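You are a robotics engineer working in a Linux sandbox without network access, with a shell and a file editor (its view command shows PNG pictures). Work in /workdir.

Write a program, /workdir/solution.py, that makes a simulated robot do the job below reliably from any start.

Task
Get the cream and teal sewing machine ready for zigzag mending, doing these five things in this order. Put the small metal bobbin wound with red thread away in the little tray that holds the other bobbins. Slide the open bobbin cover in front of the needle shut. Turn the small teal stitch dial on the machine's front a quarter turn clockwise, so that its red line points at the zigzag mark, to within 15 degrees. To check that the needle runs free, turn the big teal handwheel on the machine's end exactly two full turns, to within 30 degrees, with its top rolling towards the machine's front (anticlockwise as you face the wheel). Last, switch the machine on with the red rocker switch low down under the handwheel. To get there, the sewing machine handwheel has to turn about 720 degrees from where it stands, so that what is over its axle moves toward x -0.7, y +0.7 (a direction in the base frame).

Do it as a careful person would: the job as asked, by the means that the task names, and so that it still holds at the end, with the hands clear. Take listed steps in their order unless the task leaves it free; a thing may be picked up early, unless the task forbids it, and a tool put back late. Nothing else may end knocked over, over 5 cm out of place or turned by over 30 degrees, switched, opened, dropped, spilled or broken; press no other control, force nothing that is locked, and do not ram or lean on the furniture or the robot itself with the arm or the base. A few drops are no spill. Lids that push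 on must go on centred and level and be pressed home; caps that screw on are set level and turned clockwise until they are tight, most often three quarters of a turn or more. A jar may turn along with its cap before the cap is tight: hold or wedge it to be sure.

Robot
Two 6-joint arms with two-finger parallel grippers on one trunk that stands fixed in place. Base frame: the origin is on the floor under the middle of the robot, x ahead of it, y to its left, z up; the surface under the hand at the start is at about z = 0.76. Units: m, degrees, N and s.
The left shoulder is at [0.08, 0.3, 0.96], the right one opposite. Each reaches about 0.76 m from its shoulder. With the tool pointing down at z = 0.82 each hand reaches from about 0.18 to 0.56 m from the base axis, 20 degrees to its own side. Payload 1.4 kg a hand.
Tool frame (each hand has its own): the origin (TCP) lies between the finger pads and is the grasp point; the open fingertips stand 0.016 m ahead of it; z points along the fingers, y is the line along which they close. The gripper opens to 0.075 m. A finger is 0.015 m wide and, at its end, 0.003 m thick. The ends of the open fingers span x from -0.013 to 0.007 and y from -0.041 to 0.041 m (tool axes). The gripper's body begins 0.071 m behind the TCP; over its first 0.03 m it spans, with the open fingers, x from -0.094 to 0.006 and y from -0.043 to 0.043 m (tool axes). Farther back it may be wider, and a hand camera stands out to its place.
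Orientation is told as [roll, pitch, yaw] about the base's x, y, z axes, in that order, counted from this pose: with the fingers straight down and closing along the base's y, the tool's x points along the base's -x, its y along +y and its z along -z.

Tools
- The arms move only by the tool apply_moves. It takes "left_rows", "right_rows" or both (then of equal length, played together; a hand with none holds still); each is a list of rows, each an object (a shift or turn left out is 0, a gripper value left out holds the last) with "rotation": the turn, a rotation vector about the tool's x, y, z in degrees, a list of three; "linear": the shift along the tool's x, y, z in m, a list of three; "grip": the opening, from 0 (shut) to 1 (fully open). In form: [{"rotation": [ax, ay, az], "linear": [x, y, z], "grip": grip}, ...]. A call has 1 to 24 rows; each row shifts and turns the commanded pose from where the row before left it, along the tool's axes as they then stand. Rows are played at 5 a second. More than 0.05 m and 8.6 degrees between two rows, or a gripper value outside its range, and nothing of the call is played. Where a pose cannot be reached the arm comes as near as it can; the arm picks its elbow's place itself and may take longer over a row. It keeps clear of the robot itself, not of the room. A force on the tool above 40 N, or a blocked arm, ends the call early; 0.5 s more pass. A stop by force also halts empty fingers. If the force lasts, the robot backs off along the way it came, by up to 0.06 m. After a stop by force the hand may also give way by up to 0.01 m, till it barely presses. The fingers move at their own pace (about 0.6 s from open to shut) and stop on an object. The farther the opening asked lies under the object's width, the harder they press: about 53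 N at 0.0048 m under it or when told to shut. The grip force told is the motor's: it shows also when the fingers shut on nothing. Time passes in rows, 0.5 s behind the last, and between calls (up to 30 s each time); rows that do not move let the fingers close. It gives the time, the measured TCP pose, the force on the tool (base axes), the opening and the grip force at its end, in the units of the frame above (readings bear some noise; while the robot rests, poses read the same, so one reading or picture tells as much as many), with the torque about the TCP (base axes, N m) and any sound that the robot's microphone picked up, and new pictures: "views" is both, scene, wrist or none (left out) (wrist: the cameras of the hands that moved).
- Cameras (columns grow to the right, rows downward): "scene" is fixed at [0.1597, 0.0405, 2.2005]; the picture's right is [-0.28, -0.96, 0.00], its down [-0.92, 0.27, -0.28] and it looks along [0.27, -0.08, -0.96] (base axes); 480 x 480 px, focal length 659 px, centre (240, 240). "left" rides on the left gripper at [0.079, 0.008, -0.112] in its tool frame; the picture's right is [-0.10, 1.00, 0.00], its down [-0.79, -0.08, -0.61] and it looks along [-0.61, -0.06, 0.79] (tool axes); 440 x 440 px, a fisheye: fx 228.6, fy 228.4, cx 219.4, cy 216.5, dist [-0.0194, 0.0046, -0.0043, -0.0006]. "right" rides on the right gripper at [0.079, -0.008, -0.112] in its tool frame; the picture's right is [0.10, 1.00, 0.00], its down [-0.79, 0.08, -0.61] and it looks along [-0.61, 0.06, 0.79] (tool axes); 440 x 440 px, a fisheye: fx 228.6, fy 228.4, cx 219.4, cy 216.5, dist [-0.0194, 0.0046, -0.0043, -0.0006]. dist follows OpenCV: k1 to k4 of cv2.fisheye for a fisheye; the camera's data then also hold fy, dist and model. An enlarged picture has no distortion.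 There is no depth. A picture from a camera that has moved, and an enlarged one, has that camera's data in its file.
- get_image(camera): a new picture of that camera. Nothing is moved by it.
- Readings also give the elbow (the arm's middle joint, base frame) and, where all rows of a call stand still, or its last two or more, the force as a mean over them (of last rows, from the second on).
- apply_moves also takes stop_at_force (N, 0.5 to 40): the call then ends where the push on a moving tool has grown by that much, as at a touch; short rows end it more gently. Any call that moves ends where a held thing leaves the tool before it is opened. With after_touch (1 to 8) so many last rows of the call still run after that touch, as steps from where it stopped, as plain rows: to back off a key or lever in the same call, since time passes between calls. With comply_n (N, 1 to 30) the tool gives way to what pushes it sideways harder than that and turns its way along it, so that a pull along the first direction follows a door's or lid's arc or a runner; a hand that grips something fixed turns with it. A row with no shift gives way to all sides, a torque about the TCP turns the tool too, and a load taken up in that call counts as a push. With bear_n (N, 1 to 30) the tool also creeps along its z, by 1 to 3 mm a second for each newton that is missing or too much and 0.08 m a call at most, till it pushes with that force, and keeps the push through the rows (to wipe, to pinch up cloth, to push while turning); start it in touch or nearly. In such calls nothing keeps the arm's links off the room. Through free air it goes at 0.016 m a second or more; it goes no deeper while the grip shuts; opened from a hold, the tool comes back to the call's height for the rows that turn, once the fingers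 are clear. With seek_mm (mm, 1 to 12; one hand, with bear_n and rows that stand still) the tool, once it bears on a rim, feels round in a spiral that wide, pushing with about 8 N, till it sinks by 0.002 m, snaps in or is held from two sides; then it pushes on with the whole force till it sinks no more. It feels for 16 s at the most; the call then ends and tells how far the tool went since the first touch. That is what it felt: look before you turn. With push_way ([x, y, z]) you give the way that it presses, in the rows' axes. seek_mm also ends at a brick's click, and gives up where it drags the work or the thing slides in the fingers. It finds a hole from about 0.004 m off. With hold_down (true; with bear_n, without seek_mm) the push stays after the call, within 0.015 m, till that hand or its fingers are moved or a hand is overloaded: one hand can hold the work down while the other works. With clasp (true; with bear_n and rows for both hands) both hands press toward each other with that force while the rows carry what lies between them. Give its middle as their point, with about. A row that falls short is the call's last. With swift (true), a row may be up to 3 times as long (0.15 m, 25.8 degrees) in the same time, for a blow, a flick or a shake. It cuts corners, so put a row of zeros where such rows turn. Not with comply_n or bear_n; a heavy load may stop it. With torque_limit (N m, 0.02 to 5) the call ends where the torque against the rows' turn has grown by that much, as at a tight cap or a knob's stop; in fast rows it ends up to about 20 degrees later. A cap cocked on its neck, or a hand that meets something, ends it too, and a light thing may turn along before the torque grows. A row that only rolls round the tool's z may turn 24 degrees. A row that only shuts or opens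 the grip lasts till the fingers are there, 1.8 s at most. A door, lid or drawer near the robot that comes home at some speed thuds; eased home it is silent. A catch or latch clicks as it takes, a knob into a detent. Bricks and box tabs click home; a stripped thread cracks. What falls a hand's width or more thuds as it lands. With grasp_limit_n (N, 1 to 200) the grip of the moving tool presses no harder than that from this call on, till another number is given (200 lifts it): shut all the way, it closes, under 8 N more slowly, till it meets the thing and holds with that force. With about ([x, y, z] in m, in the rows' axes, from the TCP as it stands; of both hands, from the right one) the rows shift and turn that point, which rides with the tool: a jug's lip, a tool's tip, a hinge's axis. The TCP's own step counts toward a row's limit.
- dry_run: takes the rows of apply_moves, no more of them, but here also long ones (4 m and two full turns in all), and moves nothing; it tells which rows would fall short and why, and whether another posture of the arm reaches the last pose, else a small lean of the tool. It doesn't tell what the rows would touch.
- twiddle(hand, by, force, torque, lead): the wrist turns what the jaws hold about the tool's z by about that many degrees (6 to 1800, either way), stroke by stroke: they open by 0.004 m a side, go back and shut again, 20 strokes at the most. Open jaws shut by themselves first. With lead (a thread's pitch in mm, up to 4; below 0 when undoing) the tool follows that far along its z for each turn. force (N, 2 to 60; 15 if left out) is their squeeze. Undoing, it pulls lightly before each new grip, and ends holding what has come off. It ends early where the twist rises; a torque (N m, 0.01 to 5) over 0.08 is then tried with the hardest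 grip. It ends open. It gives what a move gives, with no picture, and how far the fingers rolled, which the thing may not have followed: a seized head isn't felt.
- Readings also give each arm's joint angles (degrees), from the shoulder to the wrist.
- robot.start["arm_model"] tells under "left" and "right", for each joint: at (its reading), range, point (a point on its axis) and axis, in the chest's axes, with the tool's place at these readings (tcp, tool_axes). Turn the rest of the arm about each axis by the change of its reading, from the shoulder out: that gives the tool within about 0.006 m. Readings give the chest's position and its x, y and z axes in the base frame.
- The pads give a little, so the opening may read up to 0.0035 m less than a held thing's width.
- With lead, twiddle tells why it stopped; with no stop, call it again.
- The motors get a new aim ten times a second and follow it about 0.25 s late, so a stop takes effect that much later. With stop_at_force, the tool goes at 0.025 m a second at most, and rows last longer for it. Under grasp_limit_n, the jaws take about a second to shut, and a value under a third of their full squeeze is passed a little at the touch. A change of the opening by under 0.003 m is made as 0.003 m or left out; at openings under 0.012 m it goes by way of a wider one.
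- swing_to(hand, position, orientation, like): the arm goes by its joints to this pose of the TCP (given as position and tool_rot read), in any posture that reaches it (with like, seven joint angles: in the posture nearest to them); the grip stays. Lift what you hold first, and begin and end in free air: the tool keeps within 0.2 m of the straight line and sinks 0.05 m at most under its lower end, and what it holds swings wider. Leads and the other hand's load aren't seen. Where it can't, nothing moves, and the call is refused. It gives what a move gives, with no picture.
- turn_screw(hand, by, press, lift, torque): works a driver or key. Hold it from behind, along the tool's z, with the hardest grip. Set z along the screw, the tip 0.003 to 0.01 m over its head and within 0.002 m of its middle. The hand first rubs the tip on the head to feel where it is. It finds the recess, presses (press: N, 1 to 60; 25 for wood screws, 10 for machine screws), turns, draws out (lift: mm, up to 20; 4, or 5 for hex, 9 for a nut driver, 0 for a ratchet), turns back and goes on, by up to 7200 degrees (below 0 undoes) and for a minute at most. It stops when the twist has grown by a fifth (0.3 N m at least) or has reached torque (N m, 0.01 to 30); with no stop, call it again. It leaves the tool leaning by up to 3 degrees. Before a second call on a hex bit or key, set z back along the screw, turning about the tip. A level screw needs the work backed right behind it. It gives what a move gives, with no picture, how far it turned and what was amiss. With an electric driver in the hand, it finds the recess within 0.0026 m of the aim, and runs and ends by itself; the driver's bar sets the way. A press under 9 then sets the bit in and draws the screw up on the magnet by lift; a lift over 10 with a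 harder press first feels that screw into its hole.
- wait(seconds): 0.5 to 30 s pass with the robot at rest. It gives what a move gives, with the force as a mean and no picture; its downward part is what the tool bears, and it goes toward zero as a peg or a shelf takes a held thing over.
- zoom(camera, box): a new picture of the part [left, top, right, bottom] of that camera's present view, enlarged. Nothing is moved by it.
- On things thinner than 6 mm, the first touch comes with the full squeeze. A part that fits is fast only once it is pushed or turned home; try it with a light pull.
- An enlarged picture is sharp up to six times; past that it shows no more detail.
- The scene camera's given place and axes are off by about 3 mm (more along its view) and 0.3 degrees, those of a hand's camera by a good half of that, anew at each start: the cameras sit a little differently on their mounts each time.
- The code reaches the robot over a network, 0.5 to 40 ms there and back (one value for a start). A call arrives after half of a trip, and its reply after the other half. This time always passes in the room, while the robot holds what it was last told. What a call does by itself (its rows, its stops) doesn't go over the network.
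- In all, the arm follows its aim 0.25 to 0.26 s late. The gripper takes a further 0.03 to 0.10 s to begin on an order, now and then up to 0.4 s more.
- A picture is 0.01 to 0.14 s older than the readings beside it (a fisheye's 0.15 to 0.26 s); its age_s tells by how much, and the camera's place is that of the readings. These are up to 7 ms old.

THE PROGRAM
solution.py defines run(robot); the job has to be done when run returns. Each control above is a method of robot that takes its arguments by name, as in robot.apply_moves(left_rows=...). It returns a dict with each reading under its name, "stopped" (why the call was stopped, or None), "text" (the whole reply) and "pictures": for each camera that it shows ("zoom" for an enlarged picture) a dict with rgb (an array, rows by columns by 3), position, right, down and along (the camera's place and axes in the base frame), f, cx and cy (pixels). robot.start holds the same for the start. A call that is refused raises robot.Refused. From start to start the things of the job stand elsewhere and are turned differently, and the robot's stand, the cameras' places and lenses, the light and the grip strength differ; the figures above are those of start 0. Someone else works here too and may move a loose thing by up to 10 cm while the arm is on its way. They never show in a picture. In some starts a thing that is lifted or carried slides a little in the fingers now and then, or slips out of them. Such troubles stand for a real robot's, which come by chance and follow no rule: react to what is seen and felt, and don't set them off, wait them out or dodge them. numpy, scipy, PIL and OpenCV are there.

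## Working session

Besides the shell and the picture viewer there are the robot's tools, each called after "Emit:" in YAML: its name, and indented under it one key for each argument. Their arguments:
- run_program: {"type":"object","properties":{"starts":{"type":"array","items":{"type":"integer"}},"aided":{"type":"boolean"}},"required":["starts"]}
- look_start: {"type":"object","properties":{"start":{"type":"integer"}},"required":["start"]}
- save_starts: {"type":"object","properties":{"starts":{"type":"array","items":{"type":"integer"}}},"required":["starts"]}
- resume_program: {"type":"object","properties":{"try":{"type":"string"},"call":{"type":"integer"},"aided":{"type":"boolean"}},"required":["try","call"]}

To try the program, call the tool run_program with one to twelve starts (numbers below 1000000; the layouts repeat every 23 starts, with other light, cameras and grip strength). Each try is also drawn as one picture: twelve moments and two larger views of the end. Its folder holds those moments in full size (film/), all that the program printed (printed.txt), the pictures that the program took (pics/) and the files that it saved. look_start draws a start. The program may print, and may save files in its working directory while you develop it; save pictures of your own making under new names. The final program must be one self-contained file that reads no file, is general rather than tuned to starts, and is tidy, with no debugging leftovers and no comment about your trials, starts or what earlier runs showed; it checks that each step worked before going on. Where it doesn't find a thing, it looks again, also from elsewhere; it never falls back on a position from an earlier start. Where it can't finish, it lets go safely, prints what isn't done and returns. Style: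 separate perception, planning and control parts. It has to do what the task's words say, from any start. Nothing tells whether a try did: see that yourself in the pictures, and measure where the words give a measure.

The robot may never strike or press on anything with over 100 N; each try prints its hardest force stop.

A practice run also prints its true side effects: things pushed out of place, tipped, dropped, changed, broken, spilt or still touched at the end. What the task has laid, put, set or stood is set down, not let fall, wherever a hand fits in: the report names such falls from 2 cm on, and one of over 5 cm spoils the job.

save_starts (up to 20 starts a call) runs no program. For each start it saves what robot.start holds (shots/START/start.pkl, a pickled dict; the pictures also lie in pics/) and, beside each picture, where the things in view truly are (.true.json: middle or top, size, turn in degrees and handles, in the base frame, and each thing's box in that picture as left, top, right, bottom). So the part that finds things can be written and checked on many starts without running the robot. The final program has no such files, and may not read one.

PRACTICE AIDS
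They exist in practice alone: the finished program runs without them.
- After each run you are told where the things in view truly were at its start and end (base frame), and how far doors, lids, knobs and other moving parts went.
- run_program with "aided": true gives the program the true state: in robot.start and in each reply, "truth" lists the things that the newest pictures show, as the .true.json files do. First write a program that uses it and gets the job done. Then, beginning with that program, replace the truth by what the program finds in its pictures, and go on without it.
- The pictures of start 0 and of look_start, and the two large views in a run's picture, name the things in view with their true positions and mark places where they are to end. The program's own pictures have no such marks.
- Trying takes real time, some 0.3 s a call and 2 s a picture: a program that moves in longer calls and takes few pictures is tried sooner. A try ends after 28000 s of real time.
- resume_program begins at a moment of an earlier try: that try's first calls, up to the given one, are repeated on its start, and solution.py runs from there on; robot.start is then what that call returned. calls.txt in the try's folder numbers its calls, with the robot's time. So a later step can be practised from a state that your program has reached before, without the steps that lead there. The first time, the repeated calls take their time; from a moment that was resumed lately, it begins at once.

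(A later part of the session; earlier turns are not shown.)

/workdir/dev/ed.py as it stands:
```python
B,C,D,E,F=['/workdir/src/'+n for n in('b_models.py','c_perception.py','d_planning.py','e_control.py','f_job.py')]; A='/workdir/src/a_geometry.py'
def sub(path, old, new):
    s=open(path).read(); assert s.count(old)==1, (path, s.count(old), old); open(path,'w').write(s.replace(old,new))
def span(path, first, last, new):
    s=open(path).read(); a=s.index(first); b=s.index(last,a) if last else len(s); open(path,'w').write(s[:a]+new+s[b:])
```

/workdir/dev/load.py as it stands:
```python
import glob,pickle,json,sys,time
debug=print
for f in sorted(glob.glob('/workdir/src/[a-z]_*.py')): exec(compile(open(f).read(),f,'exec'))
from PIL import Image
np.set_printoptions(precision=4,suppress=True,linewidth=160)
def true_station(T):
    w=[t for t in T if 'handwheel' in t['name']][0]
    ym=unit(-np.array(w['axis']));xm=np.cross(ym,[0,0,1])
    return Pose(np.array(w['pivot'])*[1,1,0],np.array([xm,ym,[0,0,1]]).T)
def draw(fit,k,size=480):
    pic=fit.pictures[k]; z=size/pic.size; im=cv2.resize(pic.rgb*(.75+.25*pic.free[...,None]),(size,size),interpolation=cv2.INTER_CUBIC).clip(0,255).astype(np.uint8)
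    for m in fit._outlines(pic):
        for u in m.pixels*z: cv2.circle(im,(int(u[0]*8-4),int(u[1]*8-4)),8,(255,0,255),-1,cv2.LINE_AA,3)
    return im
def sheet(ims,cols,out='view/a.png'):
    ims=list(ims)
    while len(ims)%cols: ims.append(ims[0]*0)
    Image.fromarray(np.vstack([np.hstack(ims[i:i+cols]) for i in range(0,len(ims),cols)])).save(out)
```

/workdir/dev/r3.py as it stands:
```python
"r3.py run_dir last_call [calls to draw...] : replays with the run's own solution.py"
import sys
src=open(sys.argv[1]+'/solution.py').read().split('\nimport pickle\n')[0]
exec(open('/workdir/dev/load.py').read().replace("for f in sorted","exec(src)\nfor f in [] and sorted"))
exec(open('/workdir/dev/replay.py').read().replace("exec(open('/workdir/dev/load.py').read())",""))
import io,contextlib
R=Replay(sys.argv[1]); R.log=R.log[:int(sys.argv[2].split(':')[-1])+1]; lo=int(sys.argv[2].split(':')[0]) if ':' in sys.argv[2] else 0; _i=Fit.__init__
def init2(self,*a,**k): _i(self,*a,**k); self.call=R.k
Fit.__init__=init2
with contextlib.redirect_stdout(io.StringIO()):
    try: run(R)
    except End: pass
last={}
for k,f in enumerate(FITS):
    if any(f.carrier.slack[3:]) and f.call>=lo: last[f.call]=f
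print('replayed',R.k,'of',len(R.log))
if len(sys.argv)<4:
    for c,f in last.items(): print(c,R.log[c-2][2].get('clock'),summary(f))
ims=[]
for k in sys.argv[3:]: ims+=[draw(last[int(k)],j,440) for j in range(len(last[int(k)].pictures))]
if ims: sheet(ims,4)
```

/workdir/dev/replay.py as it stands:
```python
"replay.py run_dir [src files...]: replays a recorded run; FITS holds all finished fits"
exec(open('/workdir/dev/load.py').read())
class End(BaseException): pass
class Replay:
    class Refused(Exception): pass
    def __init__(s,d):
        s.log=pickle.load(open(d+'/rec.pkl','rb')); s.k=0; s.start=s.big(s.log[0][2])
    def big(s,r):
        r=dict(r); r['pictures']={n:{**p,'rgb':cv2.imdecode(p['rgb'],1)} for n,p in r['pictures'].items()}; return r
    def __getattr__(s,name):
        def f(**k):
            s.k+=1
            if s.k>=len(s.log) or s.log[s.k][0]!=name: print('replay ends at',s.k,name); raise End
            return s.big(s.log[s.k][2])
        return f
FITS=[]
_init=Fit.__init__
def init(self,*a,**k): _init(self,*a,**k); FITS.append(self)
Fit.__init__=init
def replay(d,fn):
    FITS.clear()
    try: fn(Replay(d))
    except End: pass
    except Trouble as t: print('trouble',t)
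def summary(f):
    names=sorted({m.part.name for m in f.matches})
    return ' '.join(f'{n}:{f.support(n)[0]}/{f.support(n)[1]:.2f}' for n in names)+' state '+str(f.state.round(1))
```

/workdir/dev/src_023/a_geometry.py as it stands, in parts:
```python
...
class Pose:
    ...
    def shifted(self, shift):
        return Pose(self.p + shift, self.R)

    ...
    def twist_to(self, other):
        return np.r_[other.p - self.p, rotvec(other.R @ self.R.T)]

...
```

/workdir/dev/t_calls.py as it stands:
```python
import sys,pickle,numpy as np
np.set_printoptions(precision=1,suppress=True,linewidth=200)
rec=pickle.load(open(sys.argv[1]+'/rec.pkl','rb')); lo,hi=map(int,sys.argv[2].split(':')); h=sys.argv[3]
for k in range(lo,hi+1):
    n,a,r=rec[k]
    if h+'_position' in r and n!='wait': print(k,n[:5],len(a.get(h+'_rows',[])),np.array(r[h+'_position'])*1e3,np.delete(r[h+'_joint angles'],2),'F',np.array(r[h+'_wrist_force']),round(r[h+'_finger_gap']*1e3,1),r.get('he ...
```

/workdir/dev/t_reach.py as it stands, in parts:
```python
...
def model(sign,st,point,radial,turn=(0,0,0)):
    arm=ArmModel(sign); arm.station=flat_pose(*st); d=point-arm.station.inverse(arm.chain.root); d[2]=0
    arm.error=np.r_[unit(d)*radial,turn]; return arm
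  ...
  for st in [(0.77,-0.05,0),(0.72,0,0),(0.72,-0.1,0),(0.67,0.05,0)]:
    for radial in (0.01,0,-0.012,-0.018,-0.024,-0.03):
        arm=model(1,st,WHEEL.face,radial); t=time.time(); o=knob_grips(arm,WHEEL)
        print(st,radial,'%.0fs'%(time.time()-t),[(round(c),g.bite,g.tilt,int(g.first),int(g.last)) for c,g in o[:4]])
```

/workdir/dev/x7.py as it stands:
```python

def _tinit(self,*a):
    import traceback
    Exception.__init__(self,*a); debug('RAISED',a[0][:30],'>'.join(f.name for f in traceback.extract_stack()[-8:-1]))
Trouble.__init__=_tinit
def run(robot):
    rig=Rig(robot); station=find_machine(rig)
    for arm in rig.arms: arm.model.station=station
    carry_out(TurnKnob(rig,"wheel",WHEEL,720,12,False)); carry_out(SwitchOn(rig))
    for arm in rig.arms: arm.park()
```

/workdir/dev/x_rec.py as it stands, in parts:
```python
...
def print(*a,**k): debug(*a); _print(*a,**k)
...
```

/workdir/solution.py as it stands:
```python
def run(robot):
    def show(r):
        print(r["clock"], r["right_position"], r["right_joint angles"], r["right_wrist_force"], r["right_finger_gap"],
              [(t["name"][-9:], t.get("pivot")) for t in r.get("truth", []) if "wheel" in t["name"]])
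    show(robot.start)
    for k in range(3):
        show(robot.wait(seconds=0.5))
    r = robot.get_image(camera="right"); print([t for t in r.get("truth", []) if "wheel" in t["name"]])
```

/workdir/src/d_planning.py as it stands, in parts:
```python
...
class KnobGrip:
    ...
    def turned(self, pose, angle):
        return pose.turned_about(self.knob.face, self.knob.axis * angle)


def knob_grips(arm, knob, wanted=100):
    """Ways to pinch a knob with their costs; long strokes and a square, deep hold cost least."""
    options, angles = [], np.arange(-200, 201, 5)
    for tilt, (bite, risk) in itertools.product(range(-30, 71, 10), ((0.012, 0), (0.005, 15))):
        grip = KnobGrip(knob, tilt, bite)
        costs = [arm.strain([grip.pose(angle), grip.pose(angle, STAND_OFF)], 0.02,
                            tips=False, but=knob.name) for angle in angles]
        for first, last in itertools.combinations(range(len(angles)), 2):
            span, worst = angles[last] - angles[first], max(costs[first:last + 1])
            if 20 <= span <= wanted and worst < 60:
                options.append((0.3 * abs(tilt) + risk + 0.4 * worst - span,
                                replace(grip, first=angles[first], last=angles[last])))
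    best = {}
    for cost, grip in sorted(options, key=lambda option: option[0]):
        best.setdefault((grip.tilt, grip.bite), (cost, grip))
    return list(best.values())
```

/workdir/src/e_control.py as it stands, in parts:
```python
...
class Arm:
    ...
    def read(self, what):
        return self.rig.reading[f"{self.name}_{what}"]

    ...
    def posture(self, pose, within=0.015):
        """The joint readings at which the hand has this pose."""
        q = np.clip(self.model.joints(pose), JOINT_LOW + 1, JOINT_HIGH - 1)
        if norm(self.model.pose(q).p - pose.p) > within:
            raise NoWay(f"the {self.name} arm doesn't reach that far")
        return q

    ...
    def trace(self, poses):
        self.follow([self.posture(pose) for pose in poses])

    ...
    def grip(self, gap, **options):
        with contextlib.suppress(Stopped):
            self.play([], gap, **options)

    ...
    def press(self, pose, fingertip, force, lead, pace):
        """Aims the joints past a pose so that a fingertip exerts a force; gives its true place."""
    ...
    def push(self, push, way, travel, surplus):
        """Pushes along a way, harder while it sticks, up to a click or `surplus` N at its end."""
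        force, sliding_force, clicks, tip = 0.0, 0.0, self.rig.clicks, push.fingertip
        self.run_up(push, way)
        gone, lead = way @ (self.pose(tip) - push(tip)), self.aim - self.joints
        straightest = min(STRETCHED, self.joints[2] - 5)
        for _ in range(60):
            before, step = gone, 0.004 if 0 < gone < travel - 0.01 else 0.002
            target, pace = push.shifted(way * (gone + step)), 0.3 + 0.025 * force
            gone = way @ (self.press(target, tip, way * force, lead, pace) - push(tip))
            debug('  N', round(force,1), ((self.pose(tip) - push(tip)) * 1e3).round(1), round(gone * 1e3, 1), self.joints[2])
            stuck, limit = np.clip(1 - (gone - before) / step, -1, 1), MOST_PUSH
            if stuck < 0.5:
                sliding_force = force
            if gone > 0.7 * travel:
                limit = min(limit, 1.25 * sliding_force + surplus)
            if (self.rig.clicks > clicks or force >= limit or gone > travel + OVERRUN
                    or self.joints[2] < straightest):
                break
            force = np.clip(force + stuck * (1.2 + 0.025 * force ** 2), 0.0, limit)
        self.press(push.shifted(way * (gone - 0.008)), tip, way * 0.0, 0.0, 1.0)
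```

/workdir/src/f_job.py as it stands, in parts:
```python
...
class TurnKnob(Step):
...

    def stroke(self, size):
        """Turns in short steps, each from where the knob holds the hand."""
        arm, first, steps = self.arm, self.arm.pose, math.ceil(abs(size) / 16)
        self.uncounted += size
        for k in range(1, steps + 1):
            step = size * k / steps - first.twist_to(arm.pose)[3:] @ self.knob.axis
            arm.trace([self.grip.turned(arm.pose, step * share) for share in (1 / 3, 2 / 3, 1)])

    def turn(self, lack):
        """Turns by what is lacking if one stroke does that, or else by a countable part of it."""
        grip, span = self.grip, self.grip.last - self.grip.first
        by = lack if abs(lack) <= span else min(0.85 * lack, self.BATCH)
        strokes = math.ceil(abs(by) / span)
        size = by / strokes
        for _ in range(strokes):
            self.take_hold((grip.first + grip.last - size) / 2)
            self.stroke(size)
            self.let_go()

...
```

```bash
cd /workdir; cat > /tmp/e.py <<'E'
exec(open('/workdir/dev/ed.py').read())
sub(D,'risk + 0.4 * worst - span','risk + worst - span')
sub(D,'((0.012, 0), (0.005, 15))','((0.012, 0), (0.005, 12))')
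sub(E,'''        force, sliding_force, clicks, tip = 0.0, 0.0, self.rig.clicks, push.fingertip
''','''        force, sliding_force, lift, clicks, tip = 0.0, 0.0, 0.0, self.rig.clicks, push.fingertip
''')
sub(E,'''            target, pace = push.shifted(way * (gone + step)), 0.3 + 0.025 * force
            gone = way @ (self.press(target, tip, way * force, lead, pace) - push(tip))
''','''            target, pace = push.shifted(way * (gone + step) + Z * lift), 0.3 + 0.025 * force
            offset = self.press(target, tip, way * force, lead, pace) - push(tip)
            gone, lift = way @ offset, np.clip(lift - 0.6 * offset[2], -0.008, 0.008)
''')
span(F,'    def stroke(self, size):','    def turn(self, lack):','''    def stroke(self, size):
        """Turns in short steps, each from where the knob holds the hand, with no joint hurried."""
        arm, first, steps = self.arm, self.arm.pose, math.ceil(abs(size) / 16)
        self.uncounted += size
        for k in range(1, steps + 1):
            step = size * k / steps - first.twist_to(arm.pose)[3:] @ self.knob.axis
            sweep = np.abs(arm.posture(self.grip.turned(arm.pose, step)) - arm.joints).max()
            angles = np.linspace(0, step, max(3, math.ceil(sweep / 3)) + 1)[1:]
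            arm.trace([self.grip.turned(arm.pose, angle) for angle in angles])

''')
E
python /tmp/e.py; sed -i 's/(round(c),g.bite,g.tilt,int(g.first),int(g.last))/(round(c),g.bite,g.tilt,int(g.first),int(g.last),round(min(arm.joints(g.pose(a))[2] for a in np.linspace(g.first,g.last,9))))/; s/for radial in (0.01,0,-0.012,-0.018,-0.024,-0.03):$/for radial in (0.01,0,-0.012,-0.024):/' dev/t_reach.py; python dev/t_reach.py wheel
```

```text
(0.77, -0.05, 0) 0.01 0s [(-14, 0.012, 70, -110, -65, 41), (-7, 0.005, 70, -110, -65, 45), (-5, 0.012, 60, -105, -70, 38), (-4, 0.012, -30, 75, 110, 35)]
(0.77, -0.05, 0) 0 0s [(-4, 0.012, 70, -105, -70, 40), (3, 0.005, 70, -105, -70, 45), (11, 0.012, 60, -100, -75, 34), (14, 0.005, 60, -100, -75, 40)]
(0.77, -0.05, 0) -0.012 0s [(13, 0.012, 70, -100, -75, 35), (17, 0.005, 70, -100, -75, 41), (44, 0.005, 60, -95, -75, 27)]
(0.77, -0.05, 0) -0.024 0s [(42, 0.005, 70, -95, -75, 29)]
(0.72, 0, 0) 0.01 0s [(-49, 0.012, -30, 60, 130, 44), (-48, 0.012, -20, 60, 125, 39), (-43, 0.012, 60, -120, -55, 46), (-39, 0.005, -30, 55, 130, 40)]
(0.72, 0, 0) 0 0s [(-40, 0.012, -30, 65, 125, 44), (-35, 0.012, -20, 70, 120, 40), (-34, 0.012, 60, -115, -55, 42), (-34, 0.012, 70, -120, -55, 41)]
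(0.72, 0, 0) -0.012 0s [(-27, 0.012, -30, 70, 120, 41), (-25, 0.012, 70, -115, -60, 42), (-23, 0.012, 60, -110, -60, 40), (-18, 0.005, -30, 65, 120, 40)]
(0.72, 0, 0) -0.024 0s [(-14, 0.012, 70, -110, -65, 41), (-11, 0.012, -30, 75, 115, 37), (-9, 0.012, 60, -105, -70, 41), (-7, 0.005, 70, -110, -65, 45)]
(0.72, -0.1, 0) 0.01 0s [(-53, 0.012, -20, 60, 125, 47), (-47, 0.012, 50, -120, -55, 48), (-47, 0.012, -30, 55, 120, 49), (-43, 0.005, -20, 60, 125, 48)]
(0.72, -0.1, 0) 0 0s [(-49, 0.012, -30, 55, 130, 41), (-44, 0.012, -20, 65, 120, 46), (-43, 0.012, 60, -125, -55, 41), (-40, 0.012, 50, -120, -55, 40)]
(0.72, -0.1, 0) -0.012 0s [(-43, 0.012, -30, 60, 125, 42), (-40, 0.012, 60, -120, -55, 43), (-35, 0.012, 70, -125, -55, 38), (-33, 0.005, -30, 60, 125, 44)]
(0.72, -0.1, 0) -0.024 0s [(-34, 0.012, 70, -120, -55, 41), (-32, 0.012, -30, 65, 120, 41), (-30, 0.012, 60, -115, -60, 43), (-23, 0.005, 70, -120, -55, 45)]
(0.67, 0.05, 0) 0.01 1s [(-69, 0.012, -20, 40, 130, 38), (-66, 0.012, -10, 40, 120, 39), (-65, 0.012, 40, -130, -45, 42), (-61, 0.012, -30, 45, 125, 46)]
(0.67, 0.05, 0) 0 0s [(-63, 0.012, -20, 45, 130, 38), (-59, 0.012, -30, 45, 135, 38), (-57, 0.012, 40, -125, -45, 39), (-56, 0.012, -10, 45, 120, 35)]
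(0.67, 0.05, 0) -0.012 0s [(-56, 0.012, -20, 55, 125, 44), (-53, 0.012, -30, 50, 130, 38), (-49, 0.012, 50, -125, -50, 39), (-46, 0.012, -10, 55, 120, 35)]
(0.67, 0.05, 0) -0.024 0s [(-47, 0.012, -20, 60, 125, 41), (-46, 0.012, -30, 55, 130, 38), (-41, 0.012, 60, -120, -55, 43), (-38, 0.012, 50, -115, -55, 43)]
```

```bash
cd /workdir; cat >> dev/t_reach.py <<'E'
if what=='dial':
  for st in [(0.58,-0.226,-45),(0.651,-0.156,-45),(0.62,0,0),(0.72,-0.05,0),(0.67,0.05,0),(0.67,-0.15,0),(0.77,-0.05,0),(0.72,0,0),(0.72,-0.1,0),(0.67,-0.05,0)]:
    for knob in (DIAL,WHEEL):
        o=sorted([(round(c),s,g.bite,g.tilt,int(g.first),int(g.last)) for s in (-1,1) for c,g in knob_grips(model(s,st,knob.face,0),knob)])
        print(st,knob.name,o[:3])
E
python dev/t_reach.py dial; sed -i 's/risk + worst - span/risk + 0.4 * worst - span/' src/d_planning.py; echo; python dev/t_reach.py dial | cut -c1-75;  sed -i 's/risk + 0.4 \* worst - span/risk + worst - span/' src/d_planning.py; dev/mk.sh dev/x7.py dev/x_rec.py
```

```text
(0.58, -0.226, -45) dial [(-100, -1, 0.012, 0, -100, 0), (-97, -1, 0.012, -10, -100, 0), (-97, -1, 0.012, 10, -100, 0)]
(0.58, -0.226, -45) wheel [(-100, 1, 0.012, 0, -100, 0), (-97, 1, 0.012, -10, -95, 5), (-94, 1, 0.012, -20, -50, 50)]
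(0.651, -0.156, -45) dial [(-100, -1, 0.012, 0, -100, 0), (-97, -1, 0.012, -10, -100, 0), (-97, -1, 0.012, 10, -100, 0)]
(0.651, -0.156, -45) wheel [(-100, 1, 0.012, 0, -100, 0), (-97, 1, 0.012, -10, -95, 5), (-97, 1, 0.012, 10, -105, -5)]
(0.62, 0, 0) dial [(-100, -1, 0.012, 0, -55, 45), (-100, 1, 0.012, 0, -100, 0), (-97, -1, 0.012, -10, -75, 25)]
(0.62, 0, 0) wheel [(-92, 1, 0.012, 10, -120, -20), (-91, 1, 0.012, -10, 20, 120), (-86, 1, 0.012, 20, -140, -40)]
(0.72, -0.05, 0) dial [(-100, -1, 0.012, 0, -100, 0), (-100, 1, 0.012, 0, -100, 0), (-97, -1, 0.012, -10, -100, 0)]
(0.72, -0.05, 0) wheel [(-49, 1, 0.012, -30, 60, 130), (-46, 1, 0.012, -20, 65, 125), (-43, 1, 0.012, 60, -120, -55)]
(0.67, 0.05, 0) dial [(-100, -1, 0.012, 0, -65, 35), (-100, 1, 0.012, 0, -100, 0), (-97, -1, 0.012, -10, -80, 20)]
(0.67, 0.05, 0) wheel [(-63, 1, 0.012, -20, 45, 130), (-59, 1, 0.012, -30, 45, 135), (-57, 1, 0.012, 40, -125, -45)]
(0.67, -0.15, 0) dial [(-100, -1, 0.012, 0, -100, 0), (-100, 1, 0.012, 0, -100, 0), (-97, -1, 0.012, -10, -100, 0)]
(0.67, -0.15, 0) wheel [(-47, 1, 0.012, -20, 50, 110), (-46, 1, 0.012, 40, -130, -60), (-45, 1, 0.012, 50, -130, -70)]
(0.77, -0.05, 0) dial [(-100, -1, 0.012, 0, -100, 0), (-100, 1, 0.012, 0, -100, 0), (-97, -1, 0.012, -10, -100, 0)]
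(0.77, -0.05, 0) wheel [(-4, 1, 0.012, 70, -105, -70), (3, 1, 0.005, 70, -105, -70), (11, 1, 0.012, 60, -100, -75)]
(0.72, 0, 0) dial [(-100, -1, 0.012, 0, -100, 0), (-100, 1, 0.012, 0, -100, 0), (-97, -1, 0.012, -10, -100, 0)]
(0.72, 0, 0) wheel [(-40, 1, 0.012, -30, 65, 125), (-35, 1, 0.012, -20, 70, 120), (-34, 1, 0.012, 60, -115, -55)]
(0.72, -0.1, 0) dial [(-100, -1, 0.012, 0, -100, 0), (-100, 1, 0.012, 0, -100, 0), (-97, -1, 0.012, -10, -100, 0)]
(0.72, -0.1, 0) wheel [(-49, 1, 0.012, -30, 55, 130), (-44, 1, 0.012, -20, 65, 120), (-43, 1, 0.012, 60, -125, -55)]
(0.67, -0.05, 0) dial [(-100, -1, 0.012, 0, -100, 0), (-100, 1, 0.012, 0, -100, 0), (-97, -1, 0.012, -10, -95, 5)]
(0.67, -0.05, 0) wheel [(-77, 1, 0.012, -10, 45, 135), (-70, 1, 0.012, -20, 40, 125), (-65, 1, 0.005, -10, 45, 135)]

(0.58, -0.226, -45) dial [(-100, -1, 0.012, 0, -100, 0), (-97, -1, 0.012, -
(0.58, -0.226, -45) wheel [(-100, 1, 0.012, 0, -100, 0), (-97, 1, 0.012, -1
(0.651, -0.156, -45) dial [(-100, -1, 0.012, 0, -100, 0), (-97, -1, 0.012, 
(0.651, -0.156, -45) wheel [(-100, 1, 0.012, 0, -100, 0), (-97, 1, 0.012, -
(0.62, 0, 0) dial [(-100, -1, 0.012, 0, -55, 45), (-100, 1, 0.012, 0, -100,
(0.62, 0, 0) wheel [(-95, 1, 0.012, -10, 20, 120), (-95, 1, 0.012, 10, -120
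(0.72, -0.05, 0) dial [(-100, -1, 0.012, 0, -100, 0), (-100, 1, 0.012, 0, -
(0.72, -0.05, 0) wheel [(-59, 1, 0.012, -30, 55, 135), (-55, 1, 0.012, -20,
(0.67, 0.05, 0) dial [(-100, -1, 0.012, 0, -65, 35), (-100, 1, 0.012, 0, -1
(0.67, 0.05, 0) wheel [(-73, 1, 0.012, -20, 45, 135), (-72, 1, 0.012, -30, 
(0.67, -0.15, 0) dial [(-100, -1, 0.012, 0, -100, 0), (-100, 1, 0.012, 0, -
(0.67, -0.15, 0) wheel [(-53, 1, 0.012, 40, -130, -60), (-51, 1, 0.012, -20
(0.77, -0.05, 0) dial [(-100, -1, 0.012, 0, -100, 0), (-100, 1, 0.012, 0, -
(0.77, -0.05, 0) wheel [(-12, 1, 0.012, 70, -110, -65), (-6, 1, 0.005, 70, 
(0.72, 0, 0) dial [(-100, -1, 0.012, 0, -100, 0), (-100, 1, 0.012, 0, -100,
(0.72, 0, 0) wheel [(-51, 1, 0.012, -30, 60, 130), (-46, 1, 0.012, -20, 65,
(0.72, -0.1, 0) dial [(-100, -1, 0.012, 0, -100, 0), (-100, 1, 0.012, 0, -1
(0.72, -0.1, 0) wheel [(-59, 1, 0.012, -30, 55, 130), (-52, 1, 0.012, -20, 
(0.67, -0.05, 0) dial [(-100, -1, 0.012, 0, -100, 0), (-100, 1, 0.012, 0, -
(0.67, -0.05, 0) wheel [(-88, 1, 0.012, -10, 40, 140), (-77, 1, 0.005, -10,
```

Emit:
run_program:
  starts: [32,35]
  aided: true

```text
start 32: the program ran to its end; ended at 801 s after 518 calls; force stops 0; side effects: none; picture: runs/035_start32/film.png
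truly, at the start (base frame, m): bobbin middle [0.544, 0.181, 0.766], turned -101.0 degrees; bobbin tray top [0.52, 0.32, 0.763], turned 180.0 degrees; sewing machine bobbin cover middle [0.643, 0.29, 0.837], slid to 0.042 (shut 0.0, open 0.042); sewing machine stitch dial middle [0.69, 0.007, 0.96], turned to 0.0 degrees (shut 0.0, open 180.0); sewing machine handwheel middle [0.77, -0.062, 1.0], turned to -0.0 degrees (shut 0.0, open 360.0); sewing machine power switch middle [0.75, -0.054, 0.805], turned to -7.0 degrees (shut -7.0, open 7.0); bobbin middle [0.469, 0.3, 0.77], turned 90.0 degrees; bobbin middle [0.469, 0.34, 0.77], turned 90.0 degrees; bobbin middle [0.503, 0.34, 0.77], turned 90.0 degrees; thread spool middle [0.512, -0.22, 0.786], turned -180.0 degrees; bobbin tray middle [0.52, 0.32, 0.766], turned 180.0 degrees; bobbin middle [0.537, 0.3, 0.77], turned 90.0 degrees; bobbin middle [0.537, 0.34, 0.77], turned 90.0 degrees; bobbin middle [0.571, 0.3, 0.77], turned 90.0 degrees; thread spool middle [0.532, -0.17, 0.786], turned -180.0 degrees; bobbin middle [0.571, 0.34, 0.77], turned 90.0 degrees
truly, at the end (base frame, m): bobbin middle [0.544, 0.181, 0.766], turned -101.0 degrees; bobbin tray top [0.52, 0.32, 0.763], turned 180.0 degrees; sewing machine bobbin cover middle [0.643, 0.29, 0.837], slid to 0.042 (shut 0.0, open 0.042); sewing machine stitch dial middle [0.69, 0.007, 0.96], turned to 0.0 degrees (shut 0.0, open 180.0); sewing machine handwheel middle [0.77, -0.062, 1.0], turned to 724.2 degrees (shut 0.0, open 360.0); sewing machine power switch middle [0.75, -0.054, 0.805], turned to 7.0 degrees (shut -7.0, open 7.0); bobbin middle [0.469, 0.34, 0.77], turned 90.0 degrees; bobbin middle [0.469, 0.3, 0.77], turned 90.0 degrees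; bobbin middle [0.503, 0.34, 0.77], turned 90.0 degrees; bobbin tray middle [0.52, 0.32, 0.766], turned 180.0 degrees; thread spool middle [0.512, -0.22, 0.786], turned -180.0 degrees; bobbin middle [0.537, 0.34, 0.77], turned 90.0 degrees; bobbin middle [0.537, 0.3, 0.77], turned 90.0 degrees; bobbin middle [0.571, 0.34, 0.77], turned 90.0 degrees; bobbin middle [0.571, 0.3, 0.77], turned 90.0 degrees; thread spool middle [0.532, -0.17, 0.786], turned -180.0 degrees
truly, parts that move: sewing machine bobbin cover slides from 0 (shut) to 42 (open) mm: 42 at the start, 42 to 42 on the way, 42 at the end; sewing machine stitch dial turns from 0 (shut) to 180 (open) degrees: 0 at the start, 0 to 0 on the way, 0 at the end; sewing machine handwheel turns from 0 (shut) to 360 (open) degrees: -0 at the start, -0 to 724.2 on the way, 724.2 at the end; sewing machine power switch turns from -7 (shut) to 7 (open) degrees: -7 at the start, -7 to 7 on the way, 7 at the end; sewing machine speed slider slides from 0 (shut) to 50 (open) mm: 0 at the start, 0 to 0 on the way, 0 at the end; sewing desk right top drawer slides from 0 (shut) to 343 (open) mm: 0 at the start, 0 to 0 on the way, 0 at the end; sewing machine start button slides from 0 (shut) to 2 (open) mm: -0 at the start, -0 to -0 on the way, -0 at the end; sewing machine needle bar slides from 0 (shut) to 11 (open) mm: 1.2 at the start, 1.2 to 1.2 on the way, 1.2 at the end
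STOP 425 stopped in row 6 (right hand): the arm was blocked (hand on something outside); the commanded pose is now the measured one
Trying to switch the machine on: stopped in row 6 (right hand): the arm was blocked (hand on something outside); the commanded pose is now the measured one.
STOP 470 stopped in row 5 (right hand): the arm was blocked (hand on something outside); the commanded pose is now the measured one
Trying to switch the machine on: stopped in row 5 (right hand): the arm was blocked (hand on something outside); the commanded pose is now the measured one.

start 35: the program ran to its end; ended at 1044 s after 698 calls; force stops 4, the hardest at 40 N; side effects: none; picture: runs/035_start35/film.png
truly, at the start (base frame, m): bobbin middle [0.53, 0.213, 0.766], turned -133.0 degrees; bobbin tray top [0.52, 0.32, 0.763], turned 180.0 degrees; sewing machine bobbin cover middle [0.643, 0.29, 0.837], slid to 0.042 (shut 0.0, open 0.042); sewing machine stitch dial middle [0.69, 0.007, 0.96], turned to 0.0 degrees (shut 0.0, open 180.0); sewing machine handwheel middle [0.77, -0.062, 1.0], turned to -0.0 degrees (shut 0.0, open 360.0); sewing machine power switch middle [0.75, -0.054, 0.805], turned to -7.0 degrees (shut -7.0, open 7.0); bobbin middle [0.469, 0.3, 0.77], turned 90.0 degrees; bobbin middle [0.469, 0.34, 0.77], turned 90.0 degrees; bobbin middle [0.503, 0.34, 0.77], turned 90.0 degrees; thread spool middle [0.512, -0.22, 0.786], turned -180.0 degrees; bobbin tray middle [0.52, 0.32, 0.766], turned 180.0 degrees; bobbin middle [0.537, 0.3, 0.77], turned 90.0 degrees; bobbin middle [0.537, 0.34, 0.77], turned 90.0 degrees; bobbin middle [0.571, 0.3, 0.77], turned 90.0 degrees; bobbin middle [0.571, 0.34, 0.77], turned 90.0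 degrees; thread spool middle [0.532, -0.17, 0.786], turned -180.0 degrees
truly, at the end (base frame, m): bobbin middle [0.53, 0.213, 0.766], turned -133.0 degrees; bobbin tray top [0.52, 0.32, 0.763], turned 180.0 degrees; sewing machine bobbin cover middle [0.643, 0.29, 0.837], slid to 0.042 (shut 0.0, open 0.042); sewing machine stitch dial middle [0.69, 0.007, 0.96], turned to 0.0 degrees (shut 0.0, open 180.0); sewing machine handwheel middle [0.77, -0.062, 1.0], turned to 673.2 degrees (shut 0.0, open 360.0); sewing machine power switch middle [0.75, -0.054, 0.805], turned to 7.0 degrees (shut -7.0, open 7.0); bobbin middle [0.469, 0.34, 0.77], turned 90.0 degrees; bobbin middle [0.469, 0.3, 0.77], turned 90.0 degrees; bobbin middle [0.503, 0.34, 0.77], turned 90.0 degrees; bobbin tray middle [0.52, 0.32, 0.766], turned 180.0 degrees; thread spool middle [0.512, -0.22, 0.786], turned -180.0 degrees; bobbin middle [0.537, 0.34, 0.77], turned 90.0 degrees; bobbin middle [0.537, 0.3, 0.77], turned 90.0 degrees; bobbin middle [0.571, 0.34, 0.77], turned 90.0 degrees; bobbin middle [0.571, 0.3, 0.77], turned 90.0 degrees; thread spool middle [0.532, -0.17, 0.786], turned -180.0 degrees
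truly, parts that move: sewing machine bobbin cover slides from 0 (shut) to 42 (open) mm: 42 at the start, 42 to 42 on the way, 42 at the end; sewing machine stitch dial turns from 0 (shut) to 180 (open) degrees: 0 at the start, 0 to 0 on the way, 0 at the end; sewing machine handwheel turns from 0 (shut) to 360 (open) degrees: -0 at the start, -6.6 to 678.8 on the way, 673.2 at the end; sewing machine power switch turns from -7 (shut) to 7 (open) degrees: -7 at the start, -7 to 7 on the way, 7 at the end; sewing machine speed slider slides from 0 (shut) to 50 (open) mm: 0 at the start, 0 to 0 on the way, 0 at the end; sewing desk right top drawer slides from 0 (shut) to 343 (open) mm: 0 at the start, 0 to 0 on the way, 0 at the end; sewing machine start button slides from 0 (shut) to 2 (open) mm: -0 at the start, -0 to -0 on the way, -0 at the end; sewing machine needle bar slides from 0 (shut) to 11 (open) mm: 1.3 at the start, 1.3 to 1.3 on the way, 1.3 at the end
STOP 42 stopped in row 7 (right hand): the force on the tool passed its limit at 40 N (the readings are from after the stop); the commanded pose is now the measured one
Trying to wheel: stopped in row 7 (right hand): the force on the tool passed its limit at 40 N (the readings are from after the stop); the commanded pose is now the measured one.
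STOP 72 stopped in row 2 (right hand): the force on the tool passed its limit at 40 N (the readings are from after the stop); the commanded pose is now the measured one
Trying to wheel: stopped in row 2 (right hand): the force on the tool passed its limit at 40 N (the readings are from after the stop); the commanded pose is now the measured one.
Trying to wheel: lost sight of the wheel.
Trying to wheel: lost sight of the wheel.
Trying to wheel: lost sight of the wheel.
Trying to wheel: lost sight of the wheel.
STOP 395 stopped in row 2 (right hand): the force on the tool passed its limit at 40 N (the readings are from after the stop); the commanded pose is now the measured one
Trying to wheel: stopped in row 2 (right hand): the force on the tool passed its limit at 40 N (the readings are from after the stop); the commanded pose is now the measured one.
STOP 603 stopped in row 7 (right hand): the force on the tool passed its limit at 40 N (the readings are from after the stop); the commanded pose is now the measured one
Trying to wheel: stopped in row 7 (right hand): the force on the tool passed its limit at 40 N (the readings are from after the stop); the commanded pose is now the measured one.
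STOP 637 stopped in row 5 (right hand): the arm was blocked (hand on something outside); the commanded pose is now the measured one
Trying to switch the machine on: stopped in row 5 (right hand): the arm was blocked (hand on something outside); the commanded pose is now the measured one.
```

```bash
cd /workdir; grep -v -E "  R |  V .* True" runs/035_start35/log.txt | cut -c1-130 | grep -v Trying | head -150
```

```text
   2 right 0.012 70 -105 -70
   8 count 0.0 0.0 15.3
   8 right 0.012 70 -115 -65
  30   S [ 2.3 -7.2 -0. ]
  42 STOP 42 stopped in row 7 (right hand): the force on the tool passed its limit at 40 N (the readings are from after the stop);
  42 RAISED stopped in row 7 (right hand): run>carry_out>do>turn>take_hold>slide_in>play
  43 right 0.012 70 -105 -70
  49 count 0.7 0.0 79.5
  49 right 0.012 70 -115 -65
  71   S [-2.6 -1.7  4. ]
  72 STOP 72 stopped in row 2 (right hand): the force on the tool passed its limit at 40 N (the readings are from after the stop);
  72 RAISED stopped in row 2 (right hand): carry_out>do>turn>take_hold>settle>ease>play
  74 right 0.005 70 -110 -70
  80 count -6.3 0.0 131.8
  80 right 0.012 60 -110 -70
  86   V ['wheel'] False (69, np.float64(0.575)) 1.0 [-0.9 -0.3 -0.7 -0.4 -0.1 -0.1]
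  86 RAISED lost sight of the wheel run>run>carry_out>do>turn>take_hold>line_up
  88 right 0.012 60 -110 -70
  93 count -6.9 0.0 161.6
  93 right 0.012 60 -110 -70
  99   V ['wheel'] False (65, np.float64(0.5555555555555556)) 1.0 [-0.9 -0.3 -0.6 -0.3 -0.1 -0.1]
  99 RAISED lost sight of the wheel run>run>carry_out>do>turn>take_hold>line_up
 101 right 0.012 -30 70 110
 106 count -6.7 0.0 191.8
 106 right 0.005 70 -115 -65
 124   S [0.2 0.3 1.3]
 125  hold 0.0717 [0.2 0.3 1.3] [1.2 0.3 0.2]
 143   S [ 0.7 -0.6  3.9]
 146  hold 0.0714 [-1.1  0.4  0.4] [0.5 0.  1.8]
 166   S [-1.4 -0.3  0.7]
 167  hold 0.0711 [-1.4 -0.3  0.7] [ 0.1 -0.1  0.3]
 186   S [-0.7 -0.3  0.2]
 187  hold 0.0714 [-0.7 -0.3  0.2] [1.  0.4 1.6]
 207   S [ 0.2 -0.7  0.7]
 208  hold 0.0714 [ 0.2 -0.7  0.7] [0.6 0.2 1. ]
 219 count 244.9 240.0 371.5
 219 right 0.012 60 -110 -70
 225   V ['wheel'] False (67, np.float64(0.5491803278688525)) 1.0 [-0.9 -0.2 -0.7 -0.3 -0.1 -0.1]
 225 RAISED lost sight of the wheel run>run>carry_out>do>turn>take_hold>line_up
 227 right 0.012 60 -110 -70
 232 count 245.0 0.0 401.3
 232 right 0.005 70 -115 -65
 255   S [-0.8  0.9  0.5]
 256  hold 0.0717 [-0.8  0.9  0.5] [-0.1 -0.2 -0.8]
 276   S [0.1 0.2 1.9]
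 277  hold 0.0717 [0.1 0.2 1.9] [ 0.1  0.1 -1.7]
 295   S [-0.5  1.  -0.1]
 296  hold 0.0711 [-0.5  1.  -0.1] [ 0.3 -0.1  1.4]
 314   S [-0.1 -0.3  2. ]
 315  hold 0.0711 [-0.1 -0.3  2. ] [ 0.3 -0.2  0. ]
 336   S [-0.6 -0.2  0.3]
 337  hold 0.0714 [-0.6 -0.2  0.3] [1.4 0.  1.2]
 348 count 498.4 240.0 584.8
 348 right 0.012 60 -110 -70
 354   V ['wheel'] False (55, np.float64(0.5238095238095238)) 1.0 [-0.6  0.  -0.6 -0.6 -0.   0. ]
 354 RAISED lost sight of the wheel run>run>carry_out>do>turn>take_hold>line_up
 356 right 0.012 -30 70 110
 361 count 498.7 0.0 614.4
 361 right 0.012 -30 70 110
 375   S [-0.1 -0.1  5. ]
 380  hold 0.0711 [-0.6 -2.   3.3] [ 0.1 -0.1  2.4]
 395 STOP 395 stopped in row 2 (right hand): the force on the tool passed its limit at 40 N (the readings are from after the stop)
 395 RAISED stopped in row 2 (right hand): turn>take_hold>line_up>glide>trace>follow>play
 396 right 0.005 60 -105 -75
 400 count 530.0 37.6 663.0
 400 right 0.012 -30 70 110
 419   S [-0.7 -1.2  4.4]
 424  hold 0.0711 [-0.1 -0.5  5.7] [ 0.6  0.8 -1.7]
 451   S [-0.2 -1.3  1.2]
 452  hold 0.0717 [-0.2 -1.3  1.2] [1.  0.1 1.5]
 479   S [-0.  -3.1  3.8]
 484  hold 0.0711 [-0.8 -0.6  5.4] [-0.4  0.  -2. ]
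 510   S [-2.4 -1.3  4.9]
 515  hold 0.0717 [-1.  -2.2  5.7] [-0.3  0.4 -0.9]
 540   S [  4.5 -15.3  10.4]
 569   S [-0.8  0.1  0.9]
 570  hold 0.0717 [-0.8  0.1  0.9] [ 0.9 -0.1  1.8]
 579 count 674.4 161.5 878.4
 579 right 0.012 -30 70 110
 603 STOP 603 stopped in row 7 (right hand): the force on the tool passed its limit at 40 N (the readings are from after the stop)
 603 RAISED stopped in row 7 (right hand): run>carry_out>do>turn>take_hold>slide_in>play
 605  poke 0.0 [-15. 115.  49.] [  90.2 -349.9  -12.1]
 628   N 0.0 [ 0.6 -1.4 -0.3] -1.4 39.4
 629   N 0.0 [ 1.1 -1.  -0.2] -1.0 38.9
 630   N 1.0 [ 1.5 -0.  -0.6] -0.7 38.7
 631   N 2.0 [ 1.9  0.9 -1.2] -0.5 37.9
 632   N 3.2 [ 0.2  2.7 -7.4] 0.5 38.5
 633   N 3.9 [-0.4  3.3 -7. ] 0.6 38.8
 634   N 5.4 [-1.3  4.7 -6.9] 0.9 39.0
 635   N 7.1 [-1.4  6.2 -6.7] 1.2 38.5
 636   N 9.1 [-2.4  7.9 -6.8] 1.6 38.2
 637 STOP 637 stopped in row 5 (right hand): the arm was blocked (hand on something outside); the commanded pose is now the measur
 637 RAISED stopped in row 5 (right hand): run>carry_out>do>poke>push>press>play
 643 display [0.0005 0.0018 0.0042] 1.0
 643  poke 0.0 [-15. 115.  49.] [  90.2 -349.9  -12.1]
 675   N 0.0 [ 0.9 -0.2  3.5] -0.2 39.3
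 676   N 0.0 [-0.1  1.3 -0.3] 1.3 39.7
 677   N 0.3 [ 0.3  1.7 -0.9] 1.5 39.5
 678   N 1.4 [ 0.9  3.  -0.9] 2.0 38.7
 679   N 2.4 [ 0.3  3.4 -1. ] 1.8 38.8
 680   N 3.7 [ 0.5  4.9 -1.5] 2.2 38.6
 681   N 4.9 [ 0.2  5.9 -1.5] 2.5 38.5
 682   N 6.5 [-0.3  7.3 -1.2] 2.7 38.7
 683   N 8.4 [-1.1  9.  -1.2] 3.1 39.1
 684 HEARD 684 click
 684   N 10.9 [-2.5 13.8 -0. ] 6.1 38.7
 692   V ['dial'] False (205, np.float64(0.7677902621722846)) 1.0 [ 0.2 -0.5  0.2 -0.6 -0.4 -0. ]
 696 display [0.3413 0.4312 0.4831] 1.0
 696 done switch the machine on 1037.0
```

```bash
cd /workdir; python dev/t_calls.py runs/035_start35 8:73 right | cut -c1-110; python dev/t_err.py runs/035_start35 0:100 0.77 -0.05 0
```

```text
9 apply 24 [ 717.  -170.5 1044.8] [  0.4  52.5  53.1  -7.4  37.7 -14.3] F [-0.4 -0.3 -0.8] 75.1 
10 apply 24 [ 697.3 -129.1 1033.4] [ 6.9 42.8 71.1 -5.7 72.  80.2] F [ 4.6 -0.7 -0.4] 75.1 
11 apply 11 [ 749.5 -109.5 1016.6] [ 9.2 57.7 49.1  1.7 77.7 92.6] F [-4.8 -0.9 -1.4] 75.1 
15 apply 3 [ 759.6 -108.9 1018.2] [ 9.1 62.5 39.   8.1 77.6 93.6] F [-15.4  -2.4  -3. ] 75.1 
16 apply 4 [ 762.7 -107.3 1032.5] [ 9.  63.6 35.5  8.5 76.8 94. ] F [-10.   -1.3  -1.2] 75.1 
17 apply 4 [ 760.2 -106.  1014.7] [ 9.1 63.7 37.4  8.8 76.9 93.8] F [15.2  2.2  1.2] 75.1 
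18 apply 4 [ 760.6 -107.  1018.3] [ 9.1 63.2 37.7  8.5 77.3 93.7] F [ 3.9  0.  -2.7] 75.1 
19 apply 4 [ 759.1 -106.3 1025. ] [ 9.1 62.4 38.7  7.5 76.9 93.8] F [-1.5 -0.3 -1.9] 75.1 
23 apply 2 [ 762.4 -108.9 1026.2] [ 9.  63.3 36.7  8.6 77.4 94. ] F [-17.1  -3.5  -1.3] 75.1 
24 apply 2 [ 762.5 -106.1 1025.5] [ 9.3 63.7 35.8  9.2 77.7 94.1] F [-16.9  -2.7  -2.1] 75.1 
25 apply 4 [ 762.  -102.4 1026.1] [ 9.6 63.9 35.2  9.5 77.9 94.1] F [-8.9 -1.7 -1.2] 75.1 
26 apply 4 [ 762.   -99.3 1026.7] [ 9.9 64.2 34.8  9.4 78.3 94.2] F [-10.2  -2.7  -0.3] 75.1 
27 apply 4 [ 762.3  -94.9 1027.4] [10.3 64.6 34.   9.6 78.7 94.3] F [-10.3  -1.7  -0.7] 75.1 
28 apply 4 [ 761.7  -91.3 1021.6] [10.7 65.  34.   9.9 79.  94.4] F [3.3 0.6 1.1] 75.1 
29 apply 4 [ 762.   -86.7 1028.6] [11.1 65.6 31.8 11.  79.4 94.5] F [-10.4  -2.4  -2.1] 75.1 
30 apply 6 [ 764.4  -75.2 1025.9] [12.4 67.6 28.6 11.8 81.6 95.7] F [-36.2  -8.6  -5.3] 75.1 
31 apply 5 [ 763.6 -108.3 1021.5] [ 9.1 64.  36.   8.9 78.  94.1] F [7.2 1.7 2.4] 75.1 
35 apply 2 [ 763.3 -109.3 1027.7] [ 9.  64.  34.9  9.8 77.5 94. ] F [-13.7  -2.2  -1.7] 75.1 
36 apply 2 [ 764.7 -105.5 1028.5] [ 9.3 64.9 33.2 10.1 77.6 94. ] F [-12.2  -2.4  -2.8] 75.1 
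37 apply 4 [ 764.  -103.1 1024.7] [ 9.6 65.3 32.6 11.4 78.3 94. ] F [-2.3 -1.   0.3] 75.1 
38 apply 4 [ 764.3  -99.2 1027.4] [10.  65.7 31.6 11.4 78.5 94.1] F [ 1.7 -0.2  2. ] 75.1 
39 apply 4 [ 764.2  -97.2 1029.1] [10.2 65.6 31.6 11.1 78.7 94.1] F [-17.   -3.6  -2.2] 75.1 
40 apply 4 [ 764.   -92.9 1025.6] [10.6 66.  31.3 11.5 79.4 94.2] F [-3.4 -1.3  0.9] 75.1 
41 apply 4 [ 763.3  -90.  1028.8] [10.9 66.1 30.5 11.9 79.4 94.7] F [-9.5 -1.7 -0.9] 75.1 
42 apply 7 [765.  -81.  983.4] [11.9 70.6 27.9 14.6 81.3 95.3] F [12.   1.8  0.4] 74.8 
43 apply 1 [765.8 -82.4 982.4] [11.8 70.9 27.6 14.6 81.4 95.3] F [14.1  2.7 -0.3] 75.1 
44 apply 24 [ 717.6 -124.2 1017.7] [  5.4  52.8  60.1 -15.4  56.3  35.6] F [5.3 0.7 2.5] 75.1 
45 apply 24 [ 728.5 -194.3 1036. ] [ -3.6  62.8  54.5 -40.6  17.4 -58.5] F [-3.2  0.8  0.9] 75.1 
46 apply 9 [ 729.4 -144.1 1045.7] [  0.5  68.7  44.  -35.   14.7 -84.1] F [-11.5   0.4   0.7] 75.1 
50 apply 24 [ 726.5 -168.4 1097.7] [  0.2  53.8  47.6 -16.3  37.5  -5.5] F [13.4 -0.9  1.9] 75.1 
51 apply 24 [ 697.4 -130.  1050.8] [ 7.5 40.8 72.9 -7.  74.9 88. ] F [8.3 0.5 1.5] 75.1 
52 apply 9 [ 747.6 -110.6 1035.8] [ 9.1 55.9 50.   0.7 77.9 92.3] F [-9.3 -2.6 -0.5] 75.1 
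56 apply 3 [ 759.2 -105.4 1025.5] [ 9.3 62.5 38.   8.3 77.4 93.4] F [-13.8  -1.9  -2.4] 75.1 
60 apply 2 [ 762.4 -107.4 1037.3] [ 9.1 63.4 34.8  9.4 77.3 93.5] F [-10.9  -1.6  -1.3] 75.1 
61 apply 4 [ 763.1 -107.8 1018.9] [ 9.  64.3 35.8  9.2 77.3 94. ] F [3.9 1.5 1. ] 75.1 
62 apply 4 [ 762.9 -104.7 1032.1] [ 9.2 64.  34.7  8.9 77.  93.8] F [10.3  1.8  1. ] 75.1 
63 apply 4 [ 761.2 -107.1 1029. ] [ 9.1 63.5 35.3  9.9 77.1 93.5] F [-5.7 -1.7 -3.1] 75.1 
64 apply 4 [ 763.  -107.2 1018.1] [ 9.1 64.1 36.7  8.2 77.3 93.8] F [7.6 1.6 1.2] 75.1 
65 apply 2 [ 761.3 -103.9 1027.3] [ 9.4 63.6 35.9  9.  77.4 93.9] F [-12.7  -2.3  -1.6] 75.1 
66 apply 4 [ 762.  -100.6 1035.6] [ 9.7 63.8 34.4  9.1 77.6 93.9] F [-8.9 -2.1 -0.8] 75.1 
67 apply 4 [ 763.4  -97.6 1025.4] [10.  65.6 32.3 10.7 78.2 94.1] F [-9.9 -2.9 -1.5] 75.1 
68 apply 4 [ 763.2  -93.8 1016.8] [10.4 66.2 32.3 11.  78.3 94.1] F [4.3 0.7 0.2] 75.1 
69 apply 4 [ 762.   -90.3 1024. ] [10.7 65.9 31.5 11.8 78.9 94.3] F [-9.8 -2.1 -2. ] 75.1 
70 apply 4 [ 763.6  -86.7 1017.8] [11.1 66.5 32.1 10.1 79.2 94.5] F [-4.8 -2.1 -1.1] 75.1 
71 apply 7 [ 760.   -68.9 1028.9] [12.8 67.2 28.6 12.5 80.8 95.2] F [-36.7  -9.1  -7.4] 75.1 
72 apply 5 [ 762.   -69.2 1019.3] [12.8 68.4 28.  12.4 80.7 95.6] F [5.7 1.1 0.3] 75.1 
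73 apply 1 [ 763.4  -69.1 1027.2] [12.7 68.7 26.6 12.2 80.7 95.6] F [13.7  2.6  2.2] 75.1 
8 right q [  1.  69.  47. -27.  16. -90.] err [ 15.6   3.8 -15.4] [ 0.2  4.6 -1. ] radial 15.7 dist 717
14 right q [ 9. 58. 49.  2. 78. 93.] err [  5.6   1.1 -22.1] [-1.   4.  -1.1] radial 4.4 dist 737
22 right q [ 9. 62. 39.  8. 77. 94.] err [  3.7   2.1 -24.2] [-1.1  4.2 -0.7] radial 2.6 dist 745
34 right q [ 9. 64. 36.  9. 78. 94.] err [  1.8   3.8 -24.8] [-1.1  4.1 -0.5] radial 1.4 dist 747
49 right q [  0.  69.  44. -35.  15. -84.] err [ 16.2   5.6 -14.8] [ 0.5  4.5 -0.5] radial 15.7 dist 716
55 right q [ 9. 56. 50.  1. 78. 92.] err [  6.    0.7 -22.3] [-0.8  3.9 -1.1] radial 4.1 dist 736
59 right q [ 9. 62. 38.  8. 77. 93.] err [  3.4   1.1 -23.2] [-1.1  4.2 -1. ] radial 1.9 dist 745
80 right q [  1.  67.  48. -34.  14. -86.] err [ 16.5   5.1 -14.5] [ 0.5  4.5 -0.5] radial 16.1 dist 711
93 right q [  0.  64.  55. -31.  14. -93.] err [ 16.9   5.4 -14.6] [ 0.3  4.5 -0.6] radial 16.8 dist 701
station [ 0.7708 -0.0489  0.    ] -0.07108571250693152
```

```bash
cd /workdir; cat dev/t_aim.py; python dev/r3.py runs/035_start35 87 22 86; grep -rl swing_to dev/*.py src/*.py | head
```

```text
"t_aim.py run_dir lo:hi : aims against joints, by replay with the run's own solution"
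import sys
src=open(sys.argv[1]+'/solution.py').read().split('\nimport pickle\n')[0]
exec(open('/workdir/dev/load.py').read().replace("for f in sorted","exec(src)\nfor f in [] and sorted"))
exec(open('/workdir/dev/replay.py').read().replace("exec(open('/workdir/dev/load.py').read())",""))
import io,contextlib,traceback
lo,hi=map(int,sys.argv[2].split(':'))
R=Replay(sys.argv[1]); R.log=R.log[:hi+1]; out=[]
_p=Arm.play
def play(self,aims,*a,**k):
    r=_p(self,aims,*a,**k)
    if R.k>lo:
        who=[f.name for f in traceback.extract_stack()][-4:-1]
        out.append(f"{R.k-1} {'>'.join(who)} q {self.joints.round(1)} lead {(self.aim-self.joints).round(1)} cmd-read {((self.model.station.R.T@(self.chain.pose(self.aim)(TIP)-self.reported(TIP)))*1e3).round(0)} tip {(self.tip*1e3).round(0)}")
    return r
Arm.play=play
with contextlib.redirect_stdout(io.StringIO()):
    try: run(R)
    except End: pass
print('\n'.join(out))
replayed 88 of 88
dev/e3.py
```

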